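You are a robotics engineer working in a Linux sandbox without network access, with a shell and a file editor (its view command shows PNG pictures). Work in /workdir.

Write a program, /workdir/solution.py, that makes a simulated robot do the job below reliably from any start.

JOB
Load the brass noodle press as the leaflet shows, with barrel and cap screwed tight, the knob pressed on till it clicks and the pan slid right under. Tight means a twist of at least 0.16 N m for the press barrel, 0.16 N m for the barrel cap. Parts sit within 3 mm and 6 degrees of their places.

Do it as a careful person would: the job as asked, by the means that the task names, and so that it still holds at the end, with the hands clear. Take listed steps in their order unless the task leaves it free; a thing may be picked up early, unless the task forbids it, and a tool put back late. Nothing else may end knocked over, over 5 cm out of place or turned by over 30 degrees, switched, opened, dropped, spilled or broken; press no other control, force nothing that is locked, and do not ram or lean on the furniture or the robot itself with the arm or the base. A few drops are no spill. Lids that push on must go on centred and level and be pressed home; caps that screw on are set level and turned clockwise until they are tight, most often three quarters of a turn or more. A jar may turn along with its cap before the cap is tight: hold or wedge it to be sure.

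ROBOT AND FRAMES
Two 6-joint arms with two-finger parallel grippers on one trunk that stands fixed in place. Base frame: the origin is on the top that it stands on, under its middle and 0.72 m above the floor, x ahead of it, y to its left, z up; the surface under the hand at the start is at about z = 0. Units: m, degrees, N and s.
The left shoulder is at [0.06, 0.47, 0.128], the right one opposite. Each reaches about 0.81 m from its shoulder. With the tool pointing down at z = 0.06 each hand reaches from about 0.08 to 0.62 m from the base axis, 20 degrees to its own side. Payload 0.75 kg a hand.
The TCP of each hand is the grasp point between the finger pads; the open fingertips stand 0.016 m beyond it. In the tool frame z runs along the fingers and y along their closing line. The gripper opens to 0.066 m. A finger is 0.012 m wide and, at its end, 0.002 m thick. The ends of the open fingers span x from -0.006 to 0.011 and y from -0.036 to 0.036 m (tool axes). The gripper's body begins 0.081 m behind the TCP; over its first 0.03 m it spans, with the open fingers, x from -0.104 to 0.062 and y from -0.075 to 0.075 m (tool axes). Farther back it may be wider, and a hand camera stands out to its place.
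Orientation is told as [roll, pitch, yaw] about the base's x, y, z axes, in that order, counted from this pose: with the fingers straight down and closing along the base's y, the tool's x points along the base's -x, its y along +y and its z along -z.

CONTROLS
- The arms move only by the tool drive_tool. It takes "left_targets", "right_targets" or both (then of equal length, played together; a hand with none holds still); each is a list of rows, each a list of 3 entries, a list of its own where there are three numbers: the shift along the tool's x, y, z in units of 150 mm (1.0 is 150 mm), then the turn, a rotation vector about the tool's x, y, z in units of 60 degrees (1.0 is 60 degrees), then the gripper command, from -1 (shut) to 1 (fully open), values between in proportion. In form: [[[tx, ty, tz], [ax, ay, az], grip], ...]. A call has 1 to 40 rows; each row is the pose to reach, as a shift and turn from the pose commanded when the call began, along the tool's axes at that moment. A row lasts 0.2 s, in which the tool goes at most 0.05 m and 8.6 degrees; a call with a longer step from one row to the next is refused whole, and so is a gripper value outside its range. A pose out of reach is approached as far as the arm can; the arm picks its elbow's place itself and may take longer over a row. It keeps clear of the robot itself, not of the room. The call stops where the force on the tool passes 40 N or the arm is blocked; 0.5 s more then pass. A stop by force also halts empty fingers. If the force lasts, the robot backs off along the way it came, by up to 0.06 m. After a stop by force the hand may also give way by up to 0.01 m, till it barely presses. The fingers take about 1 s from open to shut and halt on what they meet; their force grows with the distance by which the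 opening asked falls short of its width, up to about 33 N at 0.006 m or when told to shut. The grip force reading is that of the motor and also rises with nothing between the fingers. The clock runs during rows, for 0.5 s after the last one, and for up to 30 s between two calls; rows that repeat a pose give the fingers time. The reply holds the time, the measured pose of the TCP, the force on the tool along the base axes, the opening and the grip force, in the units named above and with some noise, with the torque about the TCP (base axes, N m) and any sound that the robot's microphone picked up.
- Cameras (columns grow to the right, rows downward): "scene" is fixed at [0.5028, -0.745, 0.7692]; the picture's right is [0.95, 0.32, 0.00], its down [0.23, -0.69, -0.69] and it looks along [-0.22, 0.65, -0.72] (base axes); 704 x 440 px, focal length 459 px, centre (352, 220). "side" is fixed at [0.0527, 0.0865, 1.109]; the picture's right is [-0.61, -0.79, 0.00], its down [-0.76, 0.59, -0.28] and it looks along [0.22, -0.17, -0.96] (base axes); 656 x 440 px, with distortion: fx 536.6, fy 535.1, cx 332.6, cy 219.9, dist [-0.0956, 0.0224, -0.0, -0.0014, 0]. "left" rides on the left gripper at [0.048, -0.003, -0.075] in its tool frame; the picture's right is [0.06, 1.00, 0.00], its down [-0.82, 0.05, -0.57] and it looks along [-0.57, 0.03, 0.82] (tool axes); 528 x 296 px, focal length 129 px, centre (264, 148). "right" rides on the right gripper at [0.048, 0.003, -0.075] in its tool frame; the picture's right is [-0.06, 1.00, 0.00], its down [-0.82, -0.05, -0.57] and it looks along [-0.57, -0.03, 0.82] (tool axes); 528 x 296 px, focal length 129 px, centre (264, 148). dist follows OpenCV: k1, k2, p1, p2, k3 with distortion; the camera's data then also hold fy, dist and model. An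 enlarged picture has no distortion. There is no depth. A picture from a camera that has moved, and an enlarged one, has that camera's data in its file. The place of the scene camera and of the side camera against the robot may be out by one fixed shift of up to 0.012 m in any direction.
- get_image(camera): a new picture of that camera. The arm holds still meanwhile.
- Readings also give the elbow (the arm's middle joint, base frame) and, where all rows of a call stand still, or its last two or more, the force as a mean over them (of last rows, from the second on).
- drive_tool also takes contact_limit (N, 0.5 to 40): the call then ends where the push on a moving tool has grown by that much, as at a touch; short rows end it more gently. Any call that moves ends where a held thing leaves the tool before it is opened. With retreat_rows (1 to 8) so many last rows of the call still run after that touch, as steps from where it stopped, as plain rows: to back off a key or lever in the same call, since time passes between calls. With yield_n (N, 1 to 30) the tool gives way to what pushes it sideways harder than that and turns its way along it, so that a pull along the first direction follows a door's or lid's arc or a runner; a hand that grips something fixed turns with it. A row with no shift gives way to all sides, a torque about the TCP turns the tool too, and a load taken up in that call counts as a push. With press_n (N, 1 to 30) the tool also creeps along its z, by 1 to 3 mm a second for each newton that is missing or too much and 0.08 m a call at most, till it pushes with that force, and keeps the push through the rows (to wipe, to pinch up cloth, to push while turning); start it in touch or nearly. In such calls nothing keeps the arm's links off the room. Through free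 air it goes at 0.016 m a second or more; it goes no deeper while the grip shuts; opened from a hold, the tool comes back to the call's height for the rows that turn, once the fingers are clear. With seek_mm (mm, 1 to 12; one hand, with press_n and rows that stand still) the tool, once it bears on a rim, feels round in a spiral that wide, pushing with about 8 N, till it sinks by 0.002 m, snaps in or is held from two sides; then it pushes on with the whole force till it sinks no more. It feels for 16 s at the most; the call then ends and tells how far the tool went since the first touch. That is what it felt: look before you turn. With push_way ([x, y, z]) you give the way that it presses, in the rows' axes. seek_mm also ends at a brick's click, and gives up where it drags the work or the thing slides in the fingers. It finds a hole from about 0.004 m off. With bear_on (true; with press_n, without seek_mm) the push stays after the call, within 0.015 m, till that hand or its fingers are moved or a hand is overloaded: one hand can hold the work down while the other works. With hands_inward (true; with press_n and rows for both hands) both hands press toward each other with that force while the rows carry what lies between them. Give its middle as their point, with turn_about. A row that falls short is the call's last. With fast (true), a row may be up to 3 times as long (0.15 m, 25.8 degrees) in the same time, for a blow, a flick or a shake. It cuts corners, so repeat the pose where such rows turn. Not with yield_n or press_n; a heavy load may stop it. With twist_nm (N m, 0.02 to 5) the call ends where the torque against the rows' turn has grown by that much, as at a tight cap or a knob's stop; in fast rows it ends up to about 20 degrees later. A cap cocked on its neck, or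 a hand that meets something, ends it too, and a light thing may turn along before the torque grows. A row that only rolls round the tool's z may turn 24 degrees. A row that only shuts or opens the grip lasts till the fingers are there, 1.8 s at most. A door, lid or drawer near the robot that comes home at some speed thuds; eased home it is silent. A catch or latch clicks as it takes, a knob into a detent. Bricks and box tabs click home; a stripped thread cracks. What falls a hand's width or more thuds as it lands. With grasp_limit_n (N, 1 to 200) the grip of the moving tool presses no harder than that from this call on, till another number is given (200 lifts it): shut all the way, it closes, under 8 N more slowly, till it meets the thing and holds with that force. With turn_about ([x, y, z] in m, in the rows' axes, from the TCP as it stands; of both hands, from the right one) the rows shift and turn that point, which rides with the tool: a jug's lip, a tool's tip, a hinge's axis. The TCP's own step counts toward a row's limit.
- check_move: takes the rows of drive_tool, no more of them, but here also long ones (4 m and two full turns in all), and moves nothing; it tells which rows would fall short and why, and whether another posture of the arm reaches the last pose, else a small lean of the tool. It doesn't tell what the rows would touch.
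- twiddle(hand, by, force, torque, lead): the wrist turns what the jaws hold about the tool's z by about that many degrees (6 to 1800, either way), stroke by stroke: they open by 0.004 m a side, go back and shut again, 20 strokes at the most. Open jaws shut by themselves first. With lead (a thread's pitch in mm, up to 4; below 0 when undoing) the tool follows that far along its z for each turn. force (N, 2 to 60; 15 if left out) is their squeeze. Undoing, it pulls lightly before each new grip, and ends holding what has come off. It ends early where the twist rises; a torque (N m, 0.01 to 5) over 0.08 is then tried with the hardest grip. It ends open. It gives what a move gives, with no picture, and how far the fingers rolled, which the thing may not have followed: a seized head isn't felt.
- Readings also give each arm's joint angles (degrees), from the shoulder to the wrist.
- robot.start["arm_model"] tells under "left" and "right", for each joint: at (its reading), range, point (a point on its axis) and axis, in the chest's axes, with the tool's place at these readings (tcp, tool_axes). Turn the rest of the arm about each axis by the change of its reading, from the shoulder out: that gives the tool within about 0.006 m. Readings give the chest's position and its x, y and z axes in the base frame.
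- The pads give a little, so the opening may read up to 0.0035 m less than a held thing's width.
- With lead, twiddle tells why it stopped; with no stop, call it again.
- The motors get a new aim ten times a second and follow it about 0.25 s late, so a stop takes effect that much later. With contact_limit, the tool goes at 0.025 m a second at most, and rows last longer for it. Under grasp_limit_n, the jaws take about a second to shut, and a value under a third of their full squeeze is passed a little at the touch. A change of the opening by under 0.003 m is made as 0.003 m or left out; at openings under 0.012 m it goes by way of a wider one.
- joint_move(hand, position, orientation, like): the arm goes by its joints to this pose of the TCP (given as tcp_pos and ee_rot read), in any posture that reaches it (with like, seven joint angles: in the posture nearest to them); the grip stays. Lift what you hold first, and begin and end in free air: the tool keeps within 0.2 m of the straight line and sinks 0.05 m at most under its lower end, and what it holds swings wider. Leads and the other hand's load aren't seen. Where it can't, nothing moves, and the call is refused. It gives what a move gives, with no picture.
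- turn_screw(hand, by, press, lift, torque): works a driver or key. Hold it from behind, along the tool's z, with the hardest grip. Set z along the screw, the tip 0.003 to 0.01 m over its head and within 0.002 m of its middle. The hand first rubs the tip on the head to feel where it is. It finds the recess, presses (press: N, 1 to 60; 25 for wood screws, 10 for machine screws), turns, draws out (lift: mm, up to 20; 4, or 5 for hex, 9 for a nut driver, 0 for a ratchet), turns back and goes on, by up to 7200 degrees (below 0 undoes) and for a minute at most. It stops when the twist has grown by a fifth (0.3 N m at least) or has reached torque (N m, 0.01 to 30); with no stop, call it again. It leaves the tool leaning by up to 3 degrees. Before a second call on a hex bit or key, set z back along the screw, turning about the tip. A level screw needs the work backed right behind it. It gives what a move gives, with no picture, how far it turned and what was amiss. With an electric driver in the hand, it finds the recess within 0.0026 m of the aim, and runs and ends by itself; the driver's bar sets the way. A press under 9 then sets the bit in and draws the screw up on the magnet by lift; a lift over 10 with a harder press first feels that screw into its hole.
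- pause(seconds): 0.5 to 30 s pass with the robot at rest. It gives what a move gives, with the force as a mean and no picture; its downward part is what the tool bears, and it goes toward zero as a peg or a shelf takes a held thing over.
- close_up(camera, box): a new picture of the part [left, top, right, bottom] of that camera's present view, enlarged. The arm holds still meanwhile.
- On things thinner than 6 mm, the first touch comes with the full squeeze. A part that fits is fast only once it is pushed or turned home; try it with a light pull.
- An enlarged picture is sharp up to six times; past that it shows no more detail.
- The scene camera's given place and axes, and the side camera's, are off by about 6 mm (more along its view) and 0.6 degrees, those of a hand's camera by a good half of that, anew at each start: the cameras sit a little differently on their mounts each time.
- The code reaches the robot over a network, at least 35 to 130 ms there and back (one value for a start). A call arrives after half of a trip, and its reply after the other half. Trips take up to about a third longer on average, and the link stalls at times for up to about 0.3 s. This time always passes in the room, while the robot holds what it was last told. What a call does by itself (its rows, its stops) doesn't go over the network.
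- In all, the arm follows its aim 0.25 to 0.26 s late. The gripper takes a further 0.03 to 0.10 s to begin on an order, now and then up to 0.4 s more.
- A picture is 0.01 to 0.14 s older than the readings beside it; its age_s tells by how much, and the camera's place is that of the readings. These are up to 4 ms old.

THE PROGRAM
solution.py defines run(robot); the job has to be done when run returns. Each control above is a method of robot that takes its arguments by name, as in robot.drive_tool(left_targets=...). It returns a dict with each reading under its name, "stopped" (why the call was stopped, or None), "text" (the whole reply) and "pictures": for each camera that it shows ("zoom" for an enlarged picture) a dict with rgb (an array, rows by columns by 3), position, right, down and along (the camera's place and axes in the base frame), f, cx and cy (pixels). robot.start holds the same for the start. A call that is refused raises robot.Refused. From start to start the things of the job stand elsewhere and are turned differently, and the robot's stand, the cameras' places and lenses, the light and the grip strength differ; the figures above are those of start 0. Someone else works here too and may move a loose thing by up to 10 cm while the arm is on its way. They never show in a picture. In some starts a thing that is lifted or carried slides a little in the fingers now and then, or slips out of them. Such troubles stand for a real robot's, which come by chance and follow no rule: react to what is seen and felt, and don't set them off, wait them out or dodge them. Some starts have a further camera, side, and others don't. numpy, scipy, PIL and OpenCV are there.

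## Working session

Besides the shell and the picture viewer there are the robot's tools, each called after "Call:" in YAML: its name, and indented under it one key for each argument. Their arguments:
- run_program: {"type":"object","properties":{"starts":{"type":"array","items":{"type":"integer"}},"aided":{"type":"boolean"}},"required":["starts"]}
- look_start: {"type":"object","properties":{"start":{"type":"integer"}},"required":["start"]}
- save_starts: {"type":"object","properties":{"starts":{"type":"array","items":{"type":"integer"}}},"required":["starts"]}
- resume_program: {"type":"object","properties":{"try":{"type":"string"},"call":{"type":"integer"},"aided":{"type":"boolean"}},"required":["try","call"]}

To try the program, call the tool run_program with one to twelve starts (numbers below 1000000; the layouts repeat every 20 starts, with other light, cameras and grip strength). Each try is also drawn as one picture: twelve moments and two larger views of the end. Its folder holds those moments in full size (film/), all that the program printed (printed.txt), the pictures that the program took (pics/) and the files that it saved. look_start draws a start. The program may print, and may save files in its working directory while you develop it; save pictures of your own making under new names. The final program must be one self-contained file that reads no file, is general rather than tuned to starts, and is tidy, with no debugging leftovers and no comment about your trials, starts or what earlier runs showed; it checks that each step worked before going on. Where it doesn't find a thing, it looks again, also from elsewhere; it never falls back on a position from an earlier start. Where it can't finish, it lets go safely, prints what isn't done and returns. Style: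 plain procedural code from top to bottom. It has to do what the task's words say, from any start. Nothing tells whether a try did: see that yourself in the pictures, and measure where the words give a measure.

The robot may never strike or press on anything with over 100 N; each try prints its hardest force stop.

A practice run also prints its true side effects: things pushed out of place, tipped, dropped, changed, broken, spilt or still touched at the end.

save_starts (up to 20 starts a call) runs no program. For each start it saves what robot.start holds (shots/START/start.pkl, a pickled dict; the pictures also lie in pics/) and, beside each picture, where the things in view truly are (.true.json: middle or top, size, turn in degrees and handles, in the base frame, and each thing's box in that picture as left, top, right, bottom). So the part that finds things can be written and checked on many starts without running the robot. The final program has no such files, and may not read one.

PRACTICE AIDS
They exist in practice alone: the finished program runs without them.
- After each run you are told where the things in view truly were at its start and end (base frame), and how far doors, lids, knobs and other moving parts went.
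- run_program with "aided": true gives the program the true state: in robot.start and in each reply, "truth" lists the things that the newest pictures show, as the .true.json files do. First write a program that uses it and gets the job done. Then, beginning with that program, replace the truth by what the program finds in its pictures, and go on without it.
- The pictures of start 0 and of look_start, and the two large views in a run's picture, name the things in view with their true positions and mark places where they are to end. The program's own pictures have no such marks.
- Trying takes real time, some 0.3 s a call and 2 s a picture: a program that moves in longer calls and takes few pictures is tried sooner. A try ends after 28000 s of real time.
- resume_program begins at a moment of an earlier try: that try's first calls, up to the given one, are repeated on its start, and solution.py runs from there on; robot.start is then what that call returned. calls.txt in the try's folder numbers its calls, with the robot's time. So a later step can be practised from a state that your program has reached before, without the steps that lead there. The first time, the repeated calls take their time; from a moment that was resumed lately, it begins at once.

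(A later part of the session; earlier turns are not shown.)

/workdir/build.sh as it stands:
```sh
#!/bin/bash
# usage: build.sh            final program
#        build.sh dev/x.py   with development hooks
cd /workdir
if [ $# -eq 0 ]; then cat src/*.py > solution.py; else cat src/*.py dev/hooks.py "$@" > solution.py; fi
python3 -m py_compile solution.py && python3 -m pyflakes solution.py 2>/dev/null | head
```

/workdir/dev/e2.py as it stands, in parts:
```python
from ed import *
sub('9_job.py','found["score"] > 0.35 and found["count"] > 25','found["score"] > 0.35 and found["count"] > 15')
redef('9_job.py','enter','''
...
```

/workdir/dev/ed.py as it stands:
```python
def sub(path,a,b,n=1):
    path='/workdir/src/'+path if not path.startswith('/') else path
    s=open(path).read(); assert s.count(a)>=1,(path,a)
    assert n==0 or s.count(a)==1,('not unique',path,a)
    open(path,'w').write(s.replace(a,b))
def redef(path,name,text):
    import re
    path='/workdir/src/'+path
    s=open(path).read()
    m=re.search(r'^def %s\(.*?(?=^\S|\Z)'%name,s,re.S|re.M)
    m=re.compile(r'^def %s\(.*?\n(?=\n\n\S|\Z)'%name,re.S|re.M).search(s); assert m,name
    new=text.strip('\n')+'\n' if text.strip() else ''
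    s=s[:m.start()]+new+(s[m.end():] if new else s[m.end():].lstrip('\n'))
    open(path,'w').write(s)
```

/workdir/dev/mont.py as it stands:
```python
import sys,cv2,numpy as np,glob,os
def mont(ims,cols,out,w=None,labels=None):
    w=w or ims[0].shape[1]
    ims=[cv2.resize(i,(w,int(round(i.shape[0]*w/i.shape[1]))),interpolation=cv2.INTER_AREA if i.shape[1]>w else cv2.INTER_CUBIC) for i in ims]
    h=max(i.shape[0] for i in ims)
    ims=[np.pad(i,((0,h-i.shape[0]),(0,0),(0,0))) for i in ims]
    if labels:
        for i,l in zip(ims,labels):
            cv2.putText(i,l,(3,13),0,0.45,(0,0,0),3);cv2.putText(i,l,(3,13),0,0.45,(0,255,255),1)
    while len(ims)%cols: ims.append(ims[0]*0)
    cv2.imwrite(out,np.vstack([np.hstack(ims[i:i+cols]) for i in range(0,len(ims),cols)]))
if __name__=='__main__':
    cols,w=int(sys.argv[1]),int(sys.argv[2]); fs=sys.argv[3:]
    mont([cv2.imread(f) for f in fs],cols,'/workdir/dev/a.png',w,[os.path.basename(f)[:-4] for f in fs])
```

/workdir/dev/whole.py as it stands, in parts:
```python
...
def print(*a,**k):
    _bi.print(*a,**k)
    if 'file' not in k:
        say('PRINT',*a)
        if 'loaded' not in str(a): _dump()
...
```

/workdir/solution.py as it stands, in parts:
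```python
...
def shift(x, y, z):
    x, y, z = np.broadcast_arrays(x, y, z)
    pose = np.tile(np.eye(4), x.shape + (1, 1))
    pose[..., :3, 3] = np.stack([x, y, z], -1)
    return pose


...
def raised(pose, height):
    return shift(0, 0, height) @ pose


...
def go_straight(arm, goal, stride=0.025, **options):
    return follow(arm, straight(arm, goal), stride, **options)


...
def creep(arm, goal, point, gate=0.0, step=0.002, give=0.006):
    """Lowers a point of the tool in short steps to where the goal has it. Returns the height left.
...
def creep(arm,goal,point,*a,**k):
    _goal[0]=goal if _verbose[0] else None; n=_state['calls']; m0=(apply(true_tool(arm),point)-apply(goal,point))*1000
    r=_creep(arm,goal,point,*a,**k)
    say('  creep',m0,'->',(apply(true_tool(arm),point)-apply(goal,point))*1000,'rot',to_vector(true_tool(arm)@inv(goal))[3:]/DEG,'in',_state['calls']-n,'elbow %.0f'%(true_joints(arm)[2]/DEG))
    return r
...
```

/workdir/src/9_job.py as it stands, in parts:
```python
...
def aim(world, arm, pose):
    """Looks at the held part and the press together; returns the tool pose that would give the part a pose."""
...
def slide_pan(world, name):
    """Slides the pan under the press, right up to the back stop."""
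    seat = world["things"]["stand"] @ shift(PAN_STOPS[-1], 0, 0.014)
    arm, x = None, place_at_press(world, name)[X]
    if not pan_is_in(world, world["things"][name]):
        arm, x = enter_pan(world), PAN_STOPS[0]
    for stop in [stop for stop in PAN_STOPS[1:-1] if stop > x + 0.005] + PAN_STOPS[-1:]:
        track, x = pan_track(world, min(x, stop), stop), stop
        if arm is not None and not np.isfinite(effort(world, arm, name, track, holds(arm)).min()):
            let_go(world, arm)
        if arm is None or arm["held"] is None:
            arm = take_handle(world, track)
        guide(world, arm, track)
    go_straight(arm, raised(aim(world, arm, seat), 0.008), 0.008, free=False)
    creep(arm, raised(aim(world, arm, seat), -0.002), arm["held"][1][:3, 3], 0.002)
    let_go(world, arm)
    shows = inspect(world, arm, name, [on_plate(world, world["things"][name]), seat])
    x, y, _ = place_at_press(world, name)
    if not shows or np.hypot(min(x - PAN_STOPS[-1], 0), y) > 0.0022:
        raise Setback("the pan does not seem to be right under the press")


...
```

```bash
cd /workdir && for r in runs/05[034]_start*; do echo $r; grep -E "INSPECT pan|DONE pan" $r/log.txt | cut -c1-220; done; cat start0/pics/000_scene.json | head -50; ls start0/pics start0
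```

```text
runs/050_start60
[909 925s] INSPECT pan True [-3.72  0.37 13.97] 0.0 truth ([0.352, 0.051, 0.034], 0, -90.0)
[909 925s] DONE pan truth ([0.352, 0.051, 0.034], 0, -90.0)
runs/050_start61
[1125 1129s] INSPECT pan True [-3.93 -0.2  13.93] 0.0 truth ([0.152, -0.052, 0.034], 0, -90.0)
[1125 1129s] DONE pan truth ([0.152, -0.052, 0.034], 0, -90.0)
runs/050_start63
[921 932s] INSPECT pan True [-4.28  0.2  14.12] 0.0 truth ([0.302, 0.1, 0.034], 0, -90.0)
[921 932s] DONE pan truth ([0.302, 0.1, 0.034], 0, -90.0)
runs/050_start72
[852 868s] INSPECT pan True [-4.47  0.87 14.17] 0.0 truth ([0.302, 0.001, 0.034], 0, -90.0)
[852 868s] DONE pan truth ([0.302, 0.001, 0.034], 0, -90.0)
runs/050_start73
[1070 1057s] INSPECT pan True [-4.04  0.49 13.8 ] 0.0 truth ([0.352, -0.05, 0.034], 0, -90.0)
[1070 1057s] DONE pan truth ([0.352, -0.05, 0.034], 0, -90.0)
runs/050_start74
[830 814s] INSPECT pan True [-4.34  0.78 13.95] 0.0 truth ([0.352, -0.049, 0.034], 0, -90.0)
[830 814s] DONE pan truth ([0.352, -0.049, 0.034], 0, -90.0)
runs/053_start75
[826 833s] INSPECT pan True [-4.27  1.46 14.12] 0.0 truth ([0.352, -0.049, 0.034], 0, -90.0)
[826 833s] DONE pan truth ([0.352, -0.049, 0.034], 0, -90.0)
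runs/053_start76
[781 755s] INSPECT pan True [-4.7  -0.77 14.23] 0.0 truth ([0.301, 0.1, 0.034], 0, -90.0)
[781 755s] DONE pan truth ([0.301, 0.1, 0.034], 0, -90.0)
runs/053_start77
[792 818s] INSPECT pan True [-4.45  1.01 14.05] 0.0 truth ([0.352, -0.049, 0.034], 0, -90.0)
[792 818s] DONE pan truth ([0.352, -0.049, 0.034], 0, -90.0)
runs/054_start62
[796 816s] INSPECT pan True [-4.07 -0.78 13.94] 0.0 truth ([0.301, 0.0, 0.034], 0, -91.0)
[796 816s] DONE pan truth ([0.301, 0.0, 0.034], 0, -91.0)
runs/054_start78
[794 777s] INSPECT pan True [-4.62  1.18 13.76] 0.1 truth ([0.3, -0.001, 0.034], 0, -88.0)
[794 777s] DONE pan truth ([0.3, -0.001, 0.034], 0, -88.0)
runs/054_start79
[881 892s] INSPECT pan True [-3.8   0.35 14.06] 0.0 truth ([0.3, 0.001, 0.034], 0, -90.0)
[881 892s] DONE pan truth ([0.3, 0.001, 0.034], 0, -90.0)
{"position": [0.5028, -0.745, 0.7692], "right": [0.9471, 0.3209, 0.0], "down": [0.2323, -0.6855, -0.69], "along": [-0.2214, 0.6535, -0.7238], "f": 458.8, "cx": 352.0, "cy": 220.0, "age_s": 0.109}start0:
pics

start0/pics:
000_left.json
000_left.png
000_right.json
000_right.png
000_scene.json
000_scene.png
000_side.json
000_side.png
```

View /workdir/runs/054_start79/film.png

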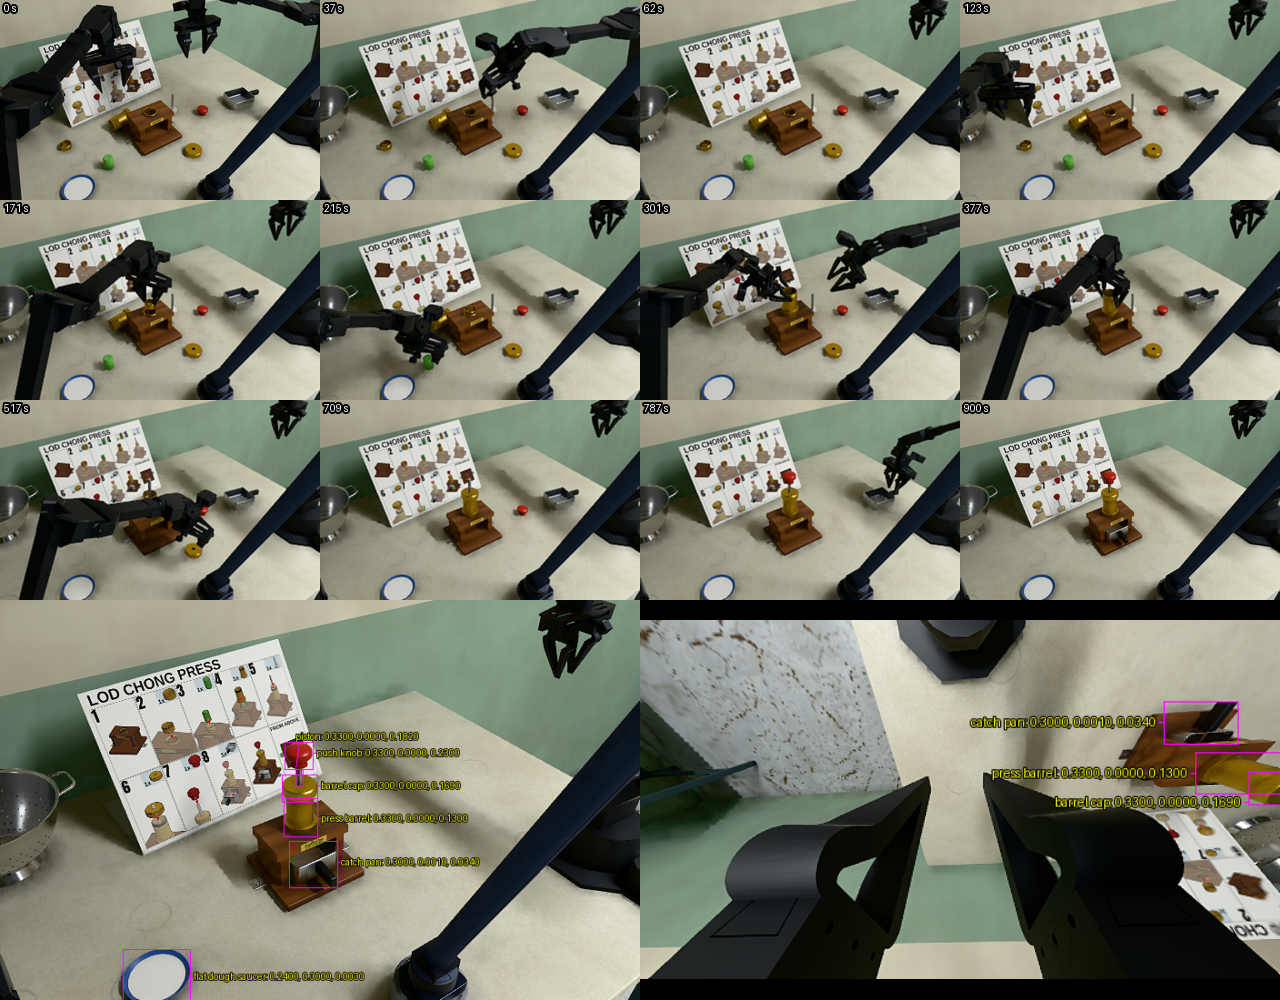

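```bash
cd /workdir && for r in 054_start79 054_start78 054_start62 053_start76; do echo "== $r"; grep -n "" runs/$r/log.txt | sed -n '/===== pan/,$p' | grep -v " fit " | cut -c1-200 | tail -22; done
```

```text
== 054_start79
328:[766 794s]   creep [0.42 0.92 7.64] -> [-0.45 -0.28  0.13] rot [ 0.23  1.17 -0.57] in 4 elbow 144
329:[767 796s] GRASP pan right opening 13.5 est [ -48.16 -415.92   19.25] truth ([0.279, -0.415, 0.02], 0, -9.0) tilt 1
336:[773 811s] AIM pan views 2 est [-132.21   -1.64   68.65] 0.6 true [-132.    0.   71.] 3 rod 
342:[780 815s] AIM pan views 2 est [-130.35   -0.25   51.3 ] 5.7 true [-130.    3.   53.] 3 rod 
347:[784 818s] AIM pan views 2 est [-133.28   -0.77   44.24] 1.6 true [-134.    2.   46.] 3 rod 
348:[796 828s]   push [0. 0. 0.] read [-0.8, -5.7, -3.8] None z 57.7
353:[799 829s] AIM pan views 2 est [-134.78   -1.01   42.24] 2.9 true [-136.    2.   44.] 2 rod 
358:[802 831s] AIM pan views 2 est [-130.55   -4.35   45.36] 1.2 true [-132.   -1.   47.] 1 rod 
363:[816 841s] AIM pan views 2 est [-85.2    2.39  41.07] 1.0 true [-85.   3.  44.] 1 rod 
365:[837 861s]   creep [-3.25  1.57 16.34] -> [ 0.51 -0.49 -0.81] rot [ 0.33 -0.64 -0.3 ] in 6 elbow 79
367:[843 865s]   creep [ 0.46 -1.01 21.08] -> [-0.56  0.08 -0.21] rot [ 0.6  -0.77  0.71] in 5 elbow 81
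369:[847 868s]   creep [-0.8   0.08  7.21] -> [ 0.81 -0.55 -0.02] rot [ 0.64 -1.56  0.37] in 3 elbow 82
370:[848 869s] GRASP pan right opening 13.5 est [-52.29  -0.63  34.39] truth ([0.277, 0.001, 0.034], 0, -90.0) tilt 16
374:[850 869s] AIM pan views 2 est [-52.94   0.47  34.65] 0.6 true [-53.   1.  34.] 0 rod 
378:[866 881s] AIM pan views 2 est [-28.25   0.68  34.95] 1.6 true [-30.   1.  35.] 2 rod 
382:[869 882s] AIM pan views 2 est [-27.29  -0.34  41.25] 1.1 true [-29.   0.  41.] 1 rod 
383:[877 889s]   creep [ 0.71 -0.43  9.68] -> [-0.06  0.79  4.12] rot [ 0.5  -0.77  0.17] in 8 elbow 81
388:[881 892s] INSPECT pan True [-3.8   0.35 14.06] 0.0 truth ([0.3, 0.001, 0.034], 0, -90.0)
389:[881 892s] DONE pan truth ([0.3, 0.001, 0.034], 0, -90.0)
390:[881 892s] checkpoint pan
391:[882 900s] PRINT The press is loaded.
392:[882 900s] END cpu 85
== 054_start78
317:[686 684s] PLAN pan right 5 -105.0 None 0.3s
322:[697 694s]   creep [-0.93 -1.42 17.52] -> [-0.73  0.7   0.05] rot [ 0.42 -0.15 -0.42] in 7 elbow 131
325:[703 698s]   creep [-1.25  0.75 26.85] -> [-0.51 -0.39  0.56] rot [-0.33 -0.26 -0.18] in 5 elbow 134
328:[708 701s]   creep [-0.83 -0.36  8.35] -> [ 0.53 -0.72  0.4 ] rot [-0.47 -0.31 -0.39] in 4 elbow 134
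329:[709 702s] GRASP pan right opening 13.5 est [  96.5  -399.46   20.07] truth ([0.423, -0.401, 0.02], 0, -76.0) tilt 16
337:[714 713s] AIM pan views 2 est [-135.86   -1.41   69.2 ] 3.9 true [-136.    0.   69.] 2 rod 
341:[717 714s] AIM pan views 2 est [-133.15   -1.74   52.41] 0.3 true [-134.   -3.   51.] 1 rod 
345:[724 719s] AIM pan views 2 est [-130.91   -1.89   42.37] 0.6 true [-132.   -3.   41.] 1 rod 
348:[746 743s]   creep [ 0.91  0.8  19.85] -> [-0.95 -0.88 -0.04] rot [0.32 0.18 0.82] in 6 elbow 77
350:[753 748s]   creep [-1.19 -0.95 23.41] -> [ 0.47 -0.49 -0.07] rot [ 0.41 -0.23  0.79] in 6 elbow 79
352:[758 751s]   creep [ 0.39 -0.45  9.05] -> [ 0.83 -0.01 -0.26] rot [0.33 0.07 1.03] in 4 elbow 80
353:[759 752s] GRASP pan right opening 13.5 est [-83.85   0.28  33.46] truth ([0.245, 0.001, 0.034], 0, -91.0) tilt 0
358:[761 752s] AIM pan views 2 est [-84.07   1.61  31.62] 0.6 true [-85.   1.  34.] 0 rod 
362:[772 759s] AIM pan views 2 est [-53.17  -0.48  44.97] 2.0 true [-53.  -2.  47.] 3 rod 
367:[780 765s] AIM pan views 2 est [-27.67  -0.81  36.4 ] 3.1 true [-29.  -1.  35.] 1 rod 
371:[783 767s] AIM pan views 2 est [-30.56   1.48  40.6 ] 0.5 true [-32.   1.  40.] 2 rod 
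372:[790 773s]   creep [-2.72  1.52  8.77] -> [-0.29  0.46  2.81] rot [-0.54 -1.66  0.95] in 7 elbow 72
377:[794 777s] INSPECT pan True [-4.62  1.18 13.76] 0.1 truth ([0.3, -0.001, 0.034], 0, -88.0)
378:[794 777s] DONE pan truth ([0.3, -0.001, 0.034], 0, -88.0)
379:[794 777s] checkpoint pan
380:[795 785s] PRINT The press is loaded.
381:[795 785s] END cpu 79
== 054_start62
325:[690 721s] PLAN pan right 15 -29.999999999999996 None 0.3s
328:[698 730s]   creep [ 0.3   1.41 15.64] -> [-0.42 -0.22  0.46] rot [-0.16 -0.15 -0.47] in 4 elbow 111
330:[705 734s]   creep [-0.13  0.49 27.56] -> [0.04 0.07 0.17] rot [-0.61 -0.79 -0.44] in 6 elbow 113
332:[710 738s]   creep [-0.23  0.44  8.34] -> [-0.05 -0.46 -0.45] rot [-0.99 -0.61 -0.75] in 4 elbow 114
333:[711 739s] GRASP pan right opening 13.3 est [  83.19 -343.98   18.49] truth ([0.414, -0.344, 0.02], 0, 7.0) tilt 1
339:[717 755s] AIM pan views 2 est [-130.66    1.09   68.27] 2.4 true [-130.    2.   69.] 4 rod 
344:[720 757s] AIM pan views 2 est [-133.87   -4.31   49.95] 2.2 true [-133.   -3.   51.] 2 rod 
349:[723 759s] AIM pan views 2 est [-134.17   -3.12   41.66] 0.5 true [-133.   -2.   42.] 1 rod 
353:[740 771s] AIM pan views 2 est [-84.55  -0.59  36.94] 0.7 true [-84.   0.  38.] 1 rod 
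356:[757 788s]   creep [-2.55  0.39 18.8 ] -> [-0.03  0.12  0.21] rot [ 0.66 -0.61  0.05] in 5 elbow 81
359:[763 792s]   creep [ 0.28  0.21 22.47] -> [ 0.14  0.8  -0.51] rot [ 0.67 -0.65  0.13] in 5 elbow 83
362:[768 796s]   creep [0.39 0.67 6.79] -> [ 0.54  0.09 -1.12] rot [ 0.66 -0.51  0.07] in 4 elbow 84
363:[769 797s] GRASP pan right opening 13.3 est [-53.71   0.6   33.29] truth ([0.278, 0.002, 0.034], 0, -90.0) tilt 16
368:[771 797s] AIM pan views 2 est [-52.8    0.86  33.09] 1.7 true [-52.   2.  34.] 0 rod 
372:[781 804s] AIM pan views 2 est [-28.72   0.65  34.5 ] 0.2 true [-29.   1.  37.] 1 rod 
377:[784 806s] AIM pan views 2 est [-28.2   -1.7   38.58] 0.4 true [-29.  -2.  42.] 0 rod 
378:[792 813s]   creep [-0.48 -1.8   6.62] -> [-0.32 -0.55 -0.49] rot [-0.2  -0.41  0.01] in 8 elbow 82
383:[796 816s] INSPECT pan True [-4.07 -0.78 13.94] 0.0 truth ([0.301, 0.0, 0.034], 0, -91.0)
384:[796 816s] DONE pan truth ([0.301, 0.0, 0.034], 0, -91.0)
385:[796 816s] checkpoint pan
386:[797 824s] PRINT The press is loaded.
387:[797 824s] END cpu 84
== 053_start76
327:[686 673s] ===== pan cpu 87
328:[687 677s] PLAN pan right 18 -7.499999999999999 None 0.2s
332:[696 687s]   creep [ 3.46 -2.26 15.19] -> [ 0.03 -0.34 -0.32] rot [ 0.65  0.7  -0.07] in 5 elbow 109
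334:[703 692s]   creep [ 0.62 -0.39 25.79] -> [-0.18  0.1   0.04] rot [0.82 0.74 0.04] in 6 elbow 111
336:[708 695s]   creep [0.05 0.52 7.96] -> [ 0.4   0.25 -0.8 ] rot [ 0.78  0.63 -0.22] in 4 elbow 111
337:[709 696s] GRASP pan right opening 13.4 est [   2.84 -251.03   17.41] truth ([0.333, -0.15, 0.02], 0, 18.0) tilt 23
344:[716 709s] AIM pan views 3 est [-134.82   -0.2    66.04] 3.2 true [-134.    0.   69.] 2 rod 
350:[724 714s] AIM pan views 3 est [-130.23   -2.34   47.  ] 1.4 true [-130.   -2.   49.] 2 rod 
357:[732 719s] AIM pan views 3 est [-133.5    -2.3    32.96] 0.6 true [-133.   -2.   37.] 2 rod 
363:[747 729s] AIM pan views 3 est [-82.17   1.24  34.53] 0.2 true [-83.   1.  37.] 1 rod 
368:[758 738s] AIM pan views 3 est [-53.58   0.02  31.49] 0.8 true [-54.   0.  35.] 1 rod 
374:[766 743s] AIM pan views 3 est [-29.24   1.5   34.45] 1.4 true [-30.   1.  37.] 2 rod 
380:[770 746s] AIM pan views 3 est [-27.48   1.4   44.3 ] 0.5 true [-28.   1.  46.] 0 rod 
381:[776 752s]   creep [ 0.24  1.47 12.37] -> [-0.47 -0.02  0.29] rot [ 0.11 -0.04 -0.1 ] in 6 elbow 37
387:[781 755s] INSPECT pan True [-4.7  -0.77 14.23] 0.0 truth ([0.301, 0.1, 0.034], 0, -90.0)
388:[781 755s] DONE pan truth ([0.301, 0.1, 0.034], 0, -90.0)
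389:[781 755s] checkpoint pan
390:[782 764s] PRINT The press is loaded.
391:[782 764s] END cpu 101
```

```bash
cd /workdir && for r in runs/046_start* runs/049_start* runs/05[034]_start*; do [ -f $r/log.txt ] && grep -q "DONE pan" $r/log.txt && { echo -n "$r "; grep "AIM pan" $r/log.txt | tail -1 | cut -d' ' -f5- | tr -d '\n'; sed -n '/===== pan/,$p' $r/log.txt | grep creep | tail -1 | sed 's/.*-> //' | tr -d '\n'; grep "DONE pan" $r/log.txt | sed 's/.*truth//'; }; done
```

```text
runs/046_start64 [-0.15 -0.97 -0.22] rot [-0.1   1.   -0.25] in 4 elbow 88 ([0.351, -0.05, 0.034], 0, -91.0)
runs/046_start65 [-1.04  0.18 -1.65] rot [ 0.01 -1.52 -1.  ] in 4 elbow 83 ([0.302, 0.0, 0.034], 0, -90.0)
runs/046_start67 [ 0.13 -1.21  0.03] rot [ 0.62  0.84 -0.33] in 4 elbow 94 ([0.301, -0.051, 0.034], 0, -91.0)
runs/046_start68 [0.31 0.63 0.54] rot [ 0.29 -0.32  1.1 ] in 4 elbow 96 ([0.252, -0.049, 0.034], 0, -90.0)
runs/049_start71 [ 0.28 -0.41  2.52] rot [-0.23  0.04  0.13] in 7 elbow 97 ([0.302, -0.05, 0.034], 0, -90.0)
runs/050_start60 [0.12 1.04 0.96] rot [ 0.24 -0.3   0.07] in 11 elbow 61 ([0.352, 0.051, 0.034], 0, -90.0)
runs/050_start61 [-1.75  0.98  6.96] rot [ 0.04 -6.18  1.67] in 14 elbow 100 ([0.152, -0.052, 0.034], 0, -90.0)
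runs/050_start63 [-1.42  1.02  4.82] rot [-1.3  -4.03  1.04] in 12 elbow 33 ([0.302, 0.1, 0.034], 0, -90.0)
runs/050_start72 [-0.11  0.2   1.66] rot [ 0.44 -0.02 -0.45] in 8 elbow 80 ([0.302, 0.001, 0.034], 0, -90.0)
runs/050_start73 [-0.46  0.5   2.68] rot [ 0.28 -0.9  -0.03] in 9 elbow 90 ([0.352, -0.05, 0.034], 0, -90.0)
runs/050_start74 [0.13 0.75 1.87] rot [ 0.49 -0.55  0.15] in 17 elbow 90 ([0.352, -0.049, 0.034], 0, -90.0)
runs/053_start75 views 3 est [-28.53   0.85  41.16] 2.4 true [-28.   0.  40.] 1 rod [0.03 1.44 6.31] rot [ 0.4  -2.96  0.7 ] in 8 elbow 90 ([0.352, -0.049, 0.034], 0, -90.0)
runs/053_start76 views 3 est [-27.48   1.4   44.3 ] 0.5 true [-28.   1.  46.] 0 rod [-0.47 -0.02  0.29] rot [ 0.11 -0.04 -0.1 ] in 6 elbow 37 ([0.301, 0.1, 0.034], 0, -90.0)
runs/053_start77 views 3 est [-28.31   1.14  40.06] 0.3 true [-28.   1.  41.] 1 rod [-0.64  0.98  2.55] rot [ 0.17 -0.85  0.04] in 8 elbow 91 ([0.352, -0.049, 0.034], 0, -90.0)
runs/054_start62 views 2 est [-28.2   -1.7   38.58] 0.4 true [-29.  -2.  42.] 0 rod [-0.32 -0.55 -0.49] rot [-0.2  -0.41  0.01] in 8 elbow 82 ([0.301, 0.0, 0.034], 0, -91.0)
runs/054_start78 views 2 est [-30.56   1.48  40.6 ] 0.5 true [-32.   1.  40.] 2 rod [-0.29  0.46  2.81] rot [-0.54 -1.66  0.95] in 7 elbow 72 ([0.3, -0.001, 0.034], 0, -88.0)
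runs/054_start79 views 2 est [-27.29  -0.34  41.25] 1.1 true [-29.   0.  41.] 1 rod [-0.06  0.79  4.12] rot [ 0.5  -0.77  0.17] in 8 elbow 81 ([0.3, 0.001, 0.034], 0, -90.0)
```

```bash
cd /workdir/dev && cat > e1.py <<'EOF'
from ed import *
sub('9_job.py','''    go_straight(arm, raised(aim(world, arm, seat), 0.008), 0.008, free=False)
    creep(arm, raised(aim(world, arm, seat), -0.002), arm["held"][1][:3, 3], 0.002)
''','''    snug = seat @ shift(0.001, 0, 0)
    go_straight(arm, raised(aim(world, arm, snug), 0.008), 0.008, free=False)
    creep(arm, raised(aim(world, arm, snug), -0.002), arm["held"][1][:3, 3], 0.002)
''')
EOF
python3 e1.py && cd /workdir && ./build.sh && wc solution.py && grep -c "development" solution.py; cat runs/054_start79/log.txt | grep -v " fit " | sed -n 1,40p | cut -c1-260
```

```text
  2083  12968 100622 solution.py
0
[30 44s] checkpoint bearings
[47 62s] SURVEY {'leaflet': ([605.0, 30.0, 134.0], 30), 'colander': ([615.0, 441.0, 62.0], 0), 'barrel': ([422.0, 73.0, 26.0], 95), 'cap': ([174.0, -66.0, 9.0], 0), 'die cup': ([423.0, 280.0, 9.0], 0), 'knob': ([313.0, -221.0, 15.0], 0), 'saucer': ([240.0, 302
[47 62s] checkpoint survey
[47 62s] ===== die cup cpu 27
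[47 62s] PLAN die cup left 20 7.499999999999999 None 0.8s
[49 89s] PRINT Setback: the die cup is not where it was.
[50 90s]   push [0. 0. 0.] read [1.7, -0.6, -1.8] None z 150.0
[71 118s] SURVEY {'die cup': ([424.0, 279.0, 8.0], 0)} stand [332.33   2.66]
[71 118s] PLAN die cup left 20 7.499999999999999 None 0.7s
[73 123s] ENDS die cup lean 0 ['0.46', '0.02'] 
[75 125s] PRINT Setback: the die cup is not where it was.
[76 126s]   push [0. 0. 0.] read [1.3, -0.3, -2.1] None z 59.3
[97 148s] SURVEY {'die cup': ([334.0, 301.0, 9.0], 0)} stand [332.33   2.66]
[97 148s] PLAN die cup left 20 7.499999999999999 None 0.9s
[99 153s] ENDS die cup lean 0 ['0.55', '0.06'] 
[105 158s]   creep [ 0.23  1.56 15.5 ] -> [-0.57  0.07  0.14] rot [-0.11  0.4  -3.04] in 4 elbow 128
[109 161s]   creep [-0.52  0.18 13.19] -> [-0.34  0.06  0.63] rot [-0.1   0.52 -4.64] in 3 elbow 129
[114 164s]   creep [-0.43  0.21  8.53] -> [-0.04 -0.14  0.56] rot [-0.19  0.48 -3.94] in 4 elbow 129
[115 166s] GRASP die cup left opening 37.0 est [  3.91 297.73   7.54] truth ([0.334, 0.298, 0.009], 0, 57.0) tilt 7
[117 168s] ENDS die cup lean 0 ['0.51', '0.05'] 
[119 174s] WATCH right tilt 48 [ -66.15 -116.8   213.21]
[122 174s] AIM die cup views 3 est [ -2.82   0.75 131.1 ] 1.1 true [ -3.   1. 130.] 1 rod 
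[126 178s]   creep [ 1.15 -0.2   7.45] -> [-0.3  -0.51 -0.34] rot [ 0.14 -0.02  0.19] in 3 elbow 61
[129 178s] AIM die cup views 3 est [ -0.85   0.5  110.39] 0.5 true [ -1.   0. 110.] 1 rod 
[137 185s]   creep [-0.91  0.51 13.9 ] -> [ 0.55 -0.36  2.28] rot [-0.26  0.1  -0.06] in 8 elbow 63
[140 185s] AIM die cup views 3 est [ 0.38 -0.46 99.01] 0.2 true [ 1. -1. 99.] 0 rod 
[145 191s] ENDS die cup lean 1 ['0.33', '0.09'] 
[145 191s] INSPECT die cup True [-0.55  0.87 90.37] 0.6 truth ([0.33, 0.001, 0.099], 0, 34.0)
[145 191s] DONE die cup truth ([0.33, 0.001, 0.099], 0, 34.0)
[145 191s] checkpoint die cup
[145 191s] ===== dough cpu 40
[147 199s] PLAN dough left 21 14.999999999999998 None 0.9s
[155 209s]   creep [-0.04  2.12 15.3 ] -> [-0.68  0.46  0.04] rot [-0.36 -0.14  0.08] in 4 elbow 126
[161 213s]   creep [-0.52  0.39 22.89] -> [-0.09 -0.86 -0.74] rot [-0.55 -0.31  3.18] in 5 elbow 128
[166 216s]   creep [-0.05 -0.73  6.61] -> [ 0.14 -0.19  0.14] rot [-0.52 -0.42  3.11] in 4 elbow 129
[167 220s] GRASP dough left opening 24.3 est [-63.86 189.42  21.73] truth ([0.266, 0.19, 0.023], 0, 31.0) tilt 15
[171 228s] WATCH right tilt 48 [ -65.28 -115.81  221.92]
[174 228s] AIM dough views 3 est [ -1.3   -0.3  153.24] 0.1 true [ -1.   0. 153.] 0 rod 
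[178 232s]   creep [ 0.63 -0.95  5.94] -> [ 0.39  0.35 -0.56] rot [ 0.02 -0.18 -0.  ] in 3 elbow 67
[181 232s] AIM dough views 3 est [ -0.42   0.75 133.96] 0.4 true [ -0.   1. 134.] 0 rod 
```

```bash
cd /workdir && ls runs/054_start79 | head -40; sed -n 1,14p runs/054_start79/log.txt | cut -c1-220; python3 dev/mont.py 3 600 $(ls runs/054_start79/ov_*_49_*)
```

```text
calls.txt
ck_barrel.pkl
ck_bearings.pkl
ck_cap.pkl
ck_die_cup.pkl
ck_dough.pkl
ck_knob.pkl
ck_pan.pkl
ck_piston.pkl
ck_survey.pkl
film
film.png
log.txt
ov_001_47_piston_09.jpg
ov_002_47_piston_09.jpg
ov_003_47_piston_09.jpg
ov_004_47_piston_85.jpg
ov_005_47_piston_85.jpg
ov_006_47_piston_85.jpg
ov_007_47_piston_35.jpg
ov_008_47_piston_35.jpg
ov_009_47_piston_35.jpg
ov_010_47_piston_29.jpg
ov_011_47_piston_29.jpg
ov_012_47_piston_29.jpg
ov_013_47_piston_19.jpg
ov_014_47_piston_19.jpg
ov_015_47_piston_19.jpg
ov_016_47_piston_26.jpg
ov_017_47_piston_26.jpg
ov_018_47_piston_26.jpg
ov_019_47_piston_24.jpg
ov_020_47_piston_24.jpg
ov_021_47_piston_24.jpg
ov_022_49_die_cup_39.jpg
ov_023_49_die_cup_39.jpg
ov_024_49_die_cup_43.jpg
ov_025_71_die_cup_39.jpg
ov_026_71_die_cup_39.jpg
ov_027_71_die_cup_74.jpg
[30 44s] checkpoint bearings
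[47 62s] SURVEY {'leaflet': ([605.0, 30.0, 134.0], 30), 'colander': ([615.0, 441.0, 62.0], 0), 'barrel': ([422.0, 73.0, 26.0], 95), 'cap': ([174.0, -66.0, 9.0], 0), 'die cup': ([423.0, 280.0, 9.0], 0), 'knob': ([313.0, -
[47 62s] checkpoint survey
[47 62s] ===== die cup cpu 27
[47 62s] PLAN die cup left 20 7.499999999999999 None 0.8s
[49 89s]  fit die cup 0.39 n98 moved [ 1.97 -0.7  -0.35] [-0.05 -0.17  1.77] sd [0.23 0.18 0.84 0.43 0.42 5.18]
[49 89s]  fit die cup 0.39 n98 moved [ 1.48 -1.92 -0.33] [-0.04 -0.18  1.37] sd [0.23 0.18 0.83 0.43 0.42 5.24]
[49 89s]  fit die cup 0.44 n98 moved [ 0.42 -0.34 -0.18] [-0.03 -0.15  0.62] sd [0.23 0.18 0.84 0.43 0.42 5.41]
[49 89s] PRINT Setback: the die cup is not where it was.
[50 90s]   push [0. 0. 0.] read [1.7, -0.6, -1.8] None z 150.0
[71 118s] SURVEY {'die cup': ([424.0, 279.0, 8.0], 0)} stand [332.33   2.66]
[71 118s] PLAN die cup left 20 7.499999999999999 None 0.7s
[73 123s]  fit die cup 0.43 n98 moved [ 0.03  0.07 -0.29] [-0.01  0.06 -1.08] sd [0.26 0.18 0.85 0.42 0.43 3.69]
[73 123s]  fit die cup 0.43 n98 moved [ 0.03  0.07 -0.29] [-0.01  0.06 -1.08] sd [0.26 0.18 0.85 0.42 0.43 3.69]
```

View /workdir/dev/a.png

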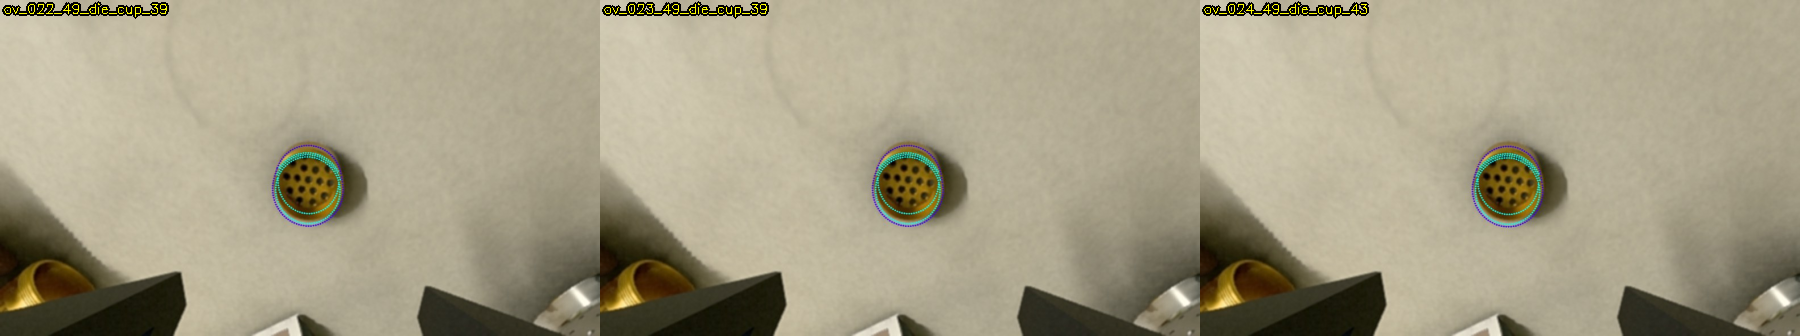

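```bash
cd /workdir && python3 - <<'EOF'
import re,glob,collections
D=collections.defaultdict(list)
for f in sorted(glob.glob('runs/04[69]_start*/log.txt')+glob.glob('runs/05[034]_start*/log.txt')):
    cur=collections.OrderedDict(); 
    for l in open(f):
        m=re.match(r'\[(\d+) \d+s\]  fit (.+?) (\d\.\d\d) n(\d+)',l)
        if m and m[2] not in('work','stand'):
            k=(m[1],m[2]); cur[k]=max(cur.get(k,0),float(m[3]))
    for (c,n),s in cur.items(): D[n].append((s,f.split('/')[1],c))
for n,v in D.items():
    v.sort(); print(n,len(v),'median',v[len(v)//2][0]); print('   ',[x for x in v if x[0]<0.6][:22])
EOF
python3 - <<'EOF'
import cv2
im=cv2.imread('/workdir/runs/054_start79/ov_024_49_die_cup_43.jpg'); print(im.shape)
c=im[230:420,440:680]; cv2.imwrite('/workdir/dev/a.png',cv2.resize(c,None,fx=4,fy=4,interpolation=cv2.INTER_CUBIC))
EOF
ls runs/054_start79/pics | sed -n 25,50p
```

```text
die cup 129 median 0.8
    [(0.04, '050_start61', '56'), (0.05, '049_start60', '56'), (0.09, '054_start79', '75'), (0.37, '050_start63', '134'), (0.44, '054_start79', '49'), (0.45, '053_start75', '54'), (0.57, '054_start79', '73'), (0.59, '046_start66', '94'), (0.59, '054_start62', '49')]
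dough 139 median 0.9
    [(0, '046_start61', '157'), (0, '053_start75', '112')]
barrel 119 median 0.84
    [(0.37, '046_start64', '158'), (0.41, '050_start73', '342'), (0.41, '050_start73', '356'), (0.43, '050_start73', '348'), (0.5, '053_start75', '272'), (0.53, '046_start64', '253'), (0.54, '049_start71', '400'), (0.59, '050_start73', '461')]
piston 103 median 0.9
    []
cap 97 median 0.89
    []
knob 102 median 0.91
    [(0, '054_start62', '573')]
pan 152 median 0.7
    [(0.41, '046_start67', '693'), (0.47, '050_start72', '756'), (0.48, '046_start67', '802'), (0.48, '046_start67', '855'), (0.5, '046_start67', '807'), (0.51, '046_start64', '751'), (0.51, '046_start64', '763'), (0.51, '046_start67', '849'), (0.52, '049_start71', '1258'), (0.52, '050_start61', '1066'), (0.53, '046_start64', '757'), (0.54, '046_start67', '861'), (0.55, '054_start78', '704'), (0.56, '050_start61', '1125'), (0.57, '046_start67', '880'), (0.57, '053_start75', '826'), (0.58, '046_start68', '713'), (0.58, '050_start60', '774'), (0.58, '050_start63', '921'), (0.59, '046_start67', '699'), (0.59, '046_start67', '791'), (0.59, '046_start67', '838')]
(592, 1056, 3)
024_zoom.json
024_zoom.png
027_zoom.json
027_zoom.png
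029_zoom.json
029_zoom.png
032_zoom.json
032_zoom.png
034_zoom.json
034_zoom.png
037_zoom.json
037_zoom.png
038_zoom.json
038_zoom.png
039_zoom.json
039_zoom.png
040_zoom.json
040_zoom.png
042_zoom.json
042_zoom.png
043_zoom.json
043_zoom.png
046_zoom.json
046_zoom.png
047_zoom.json
047_zoom.png
```

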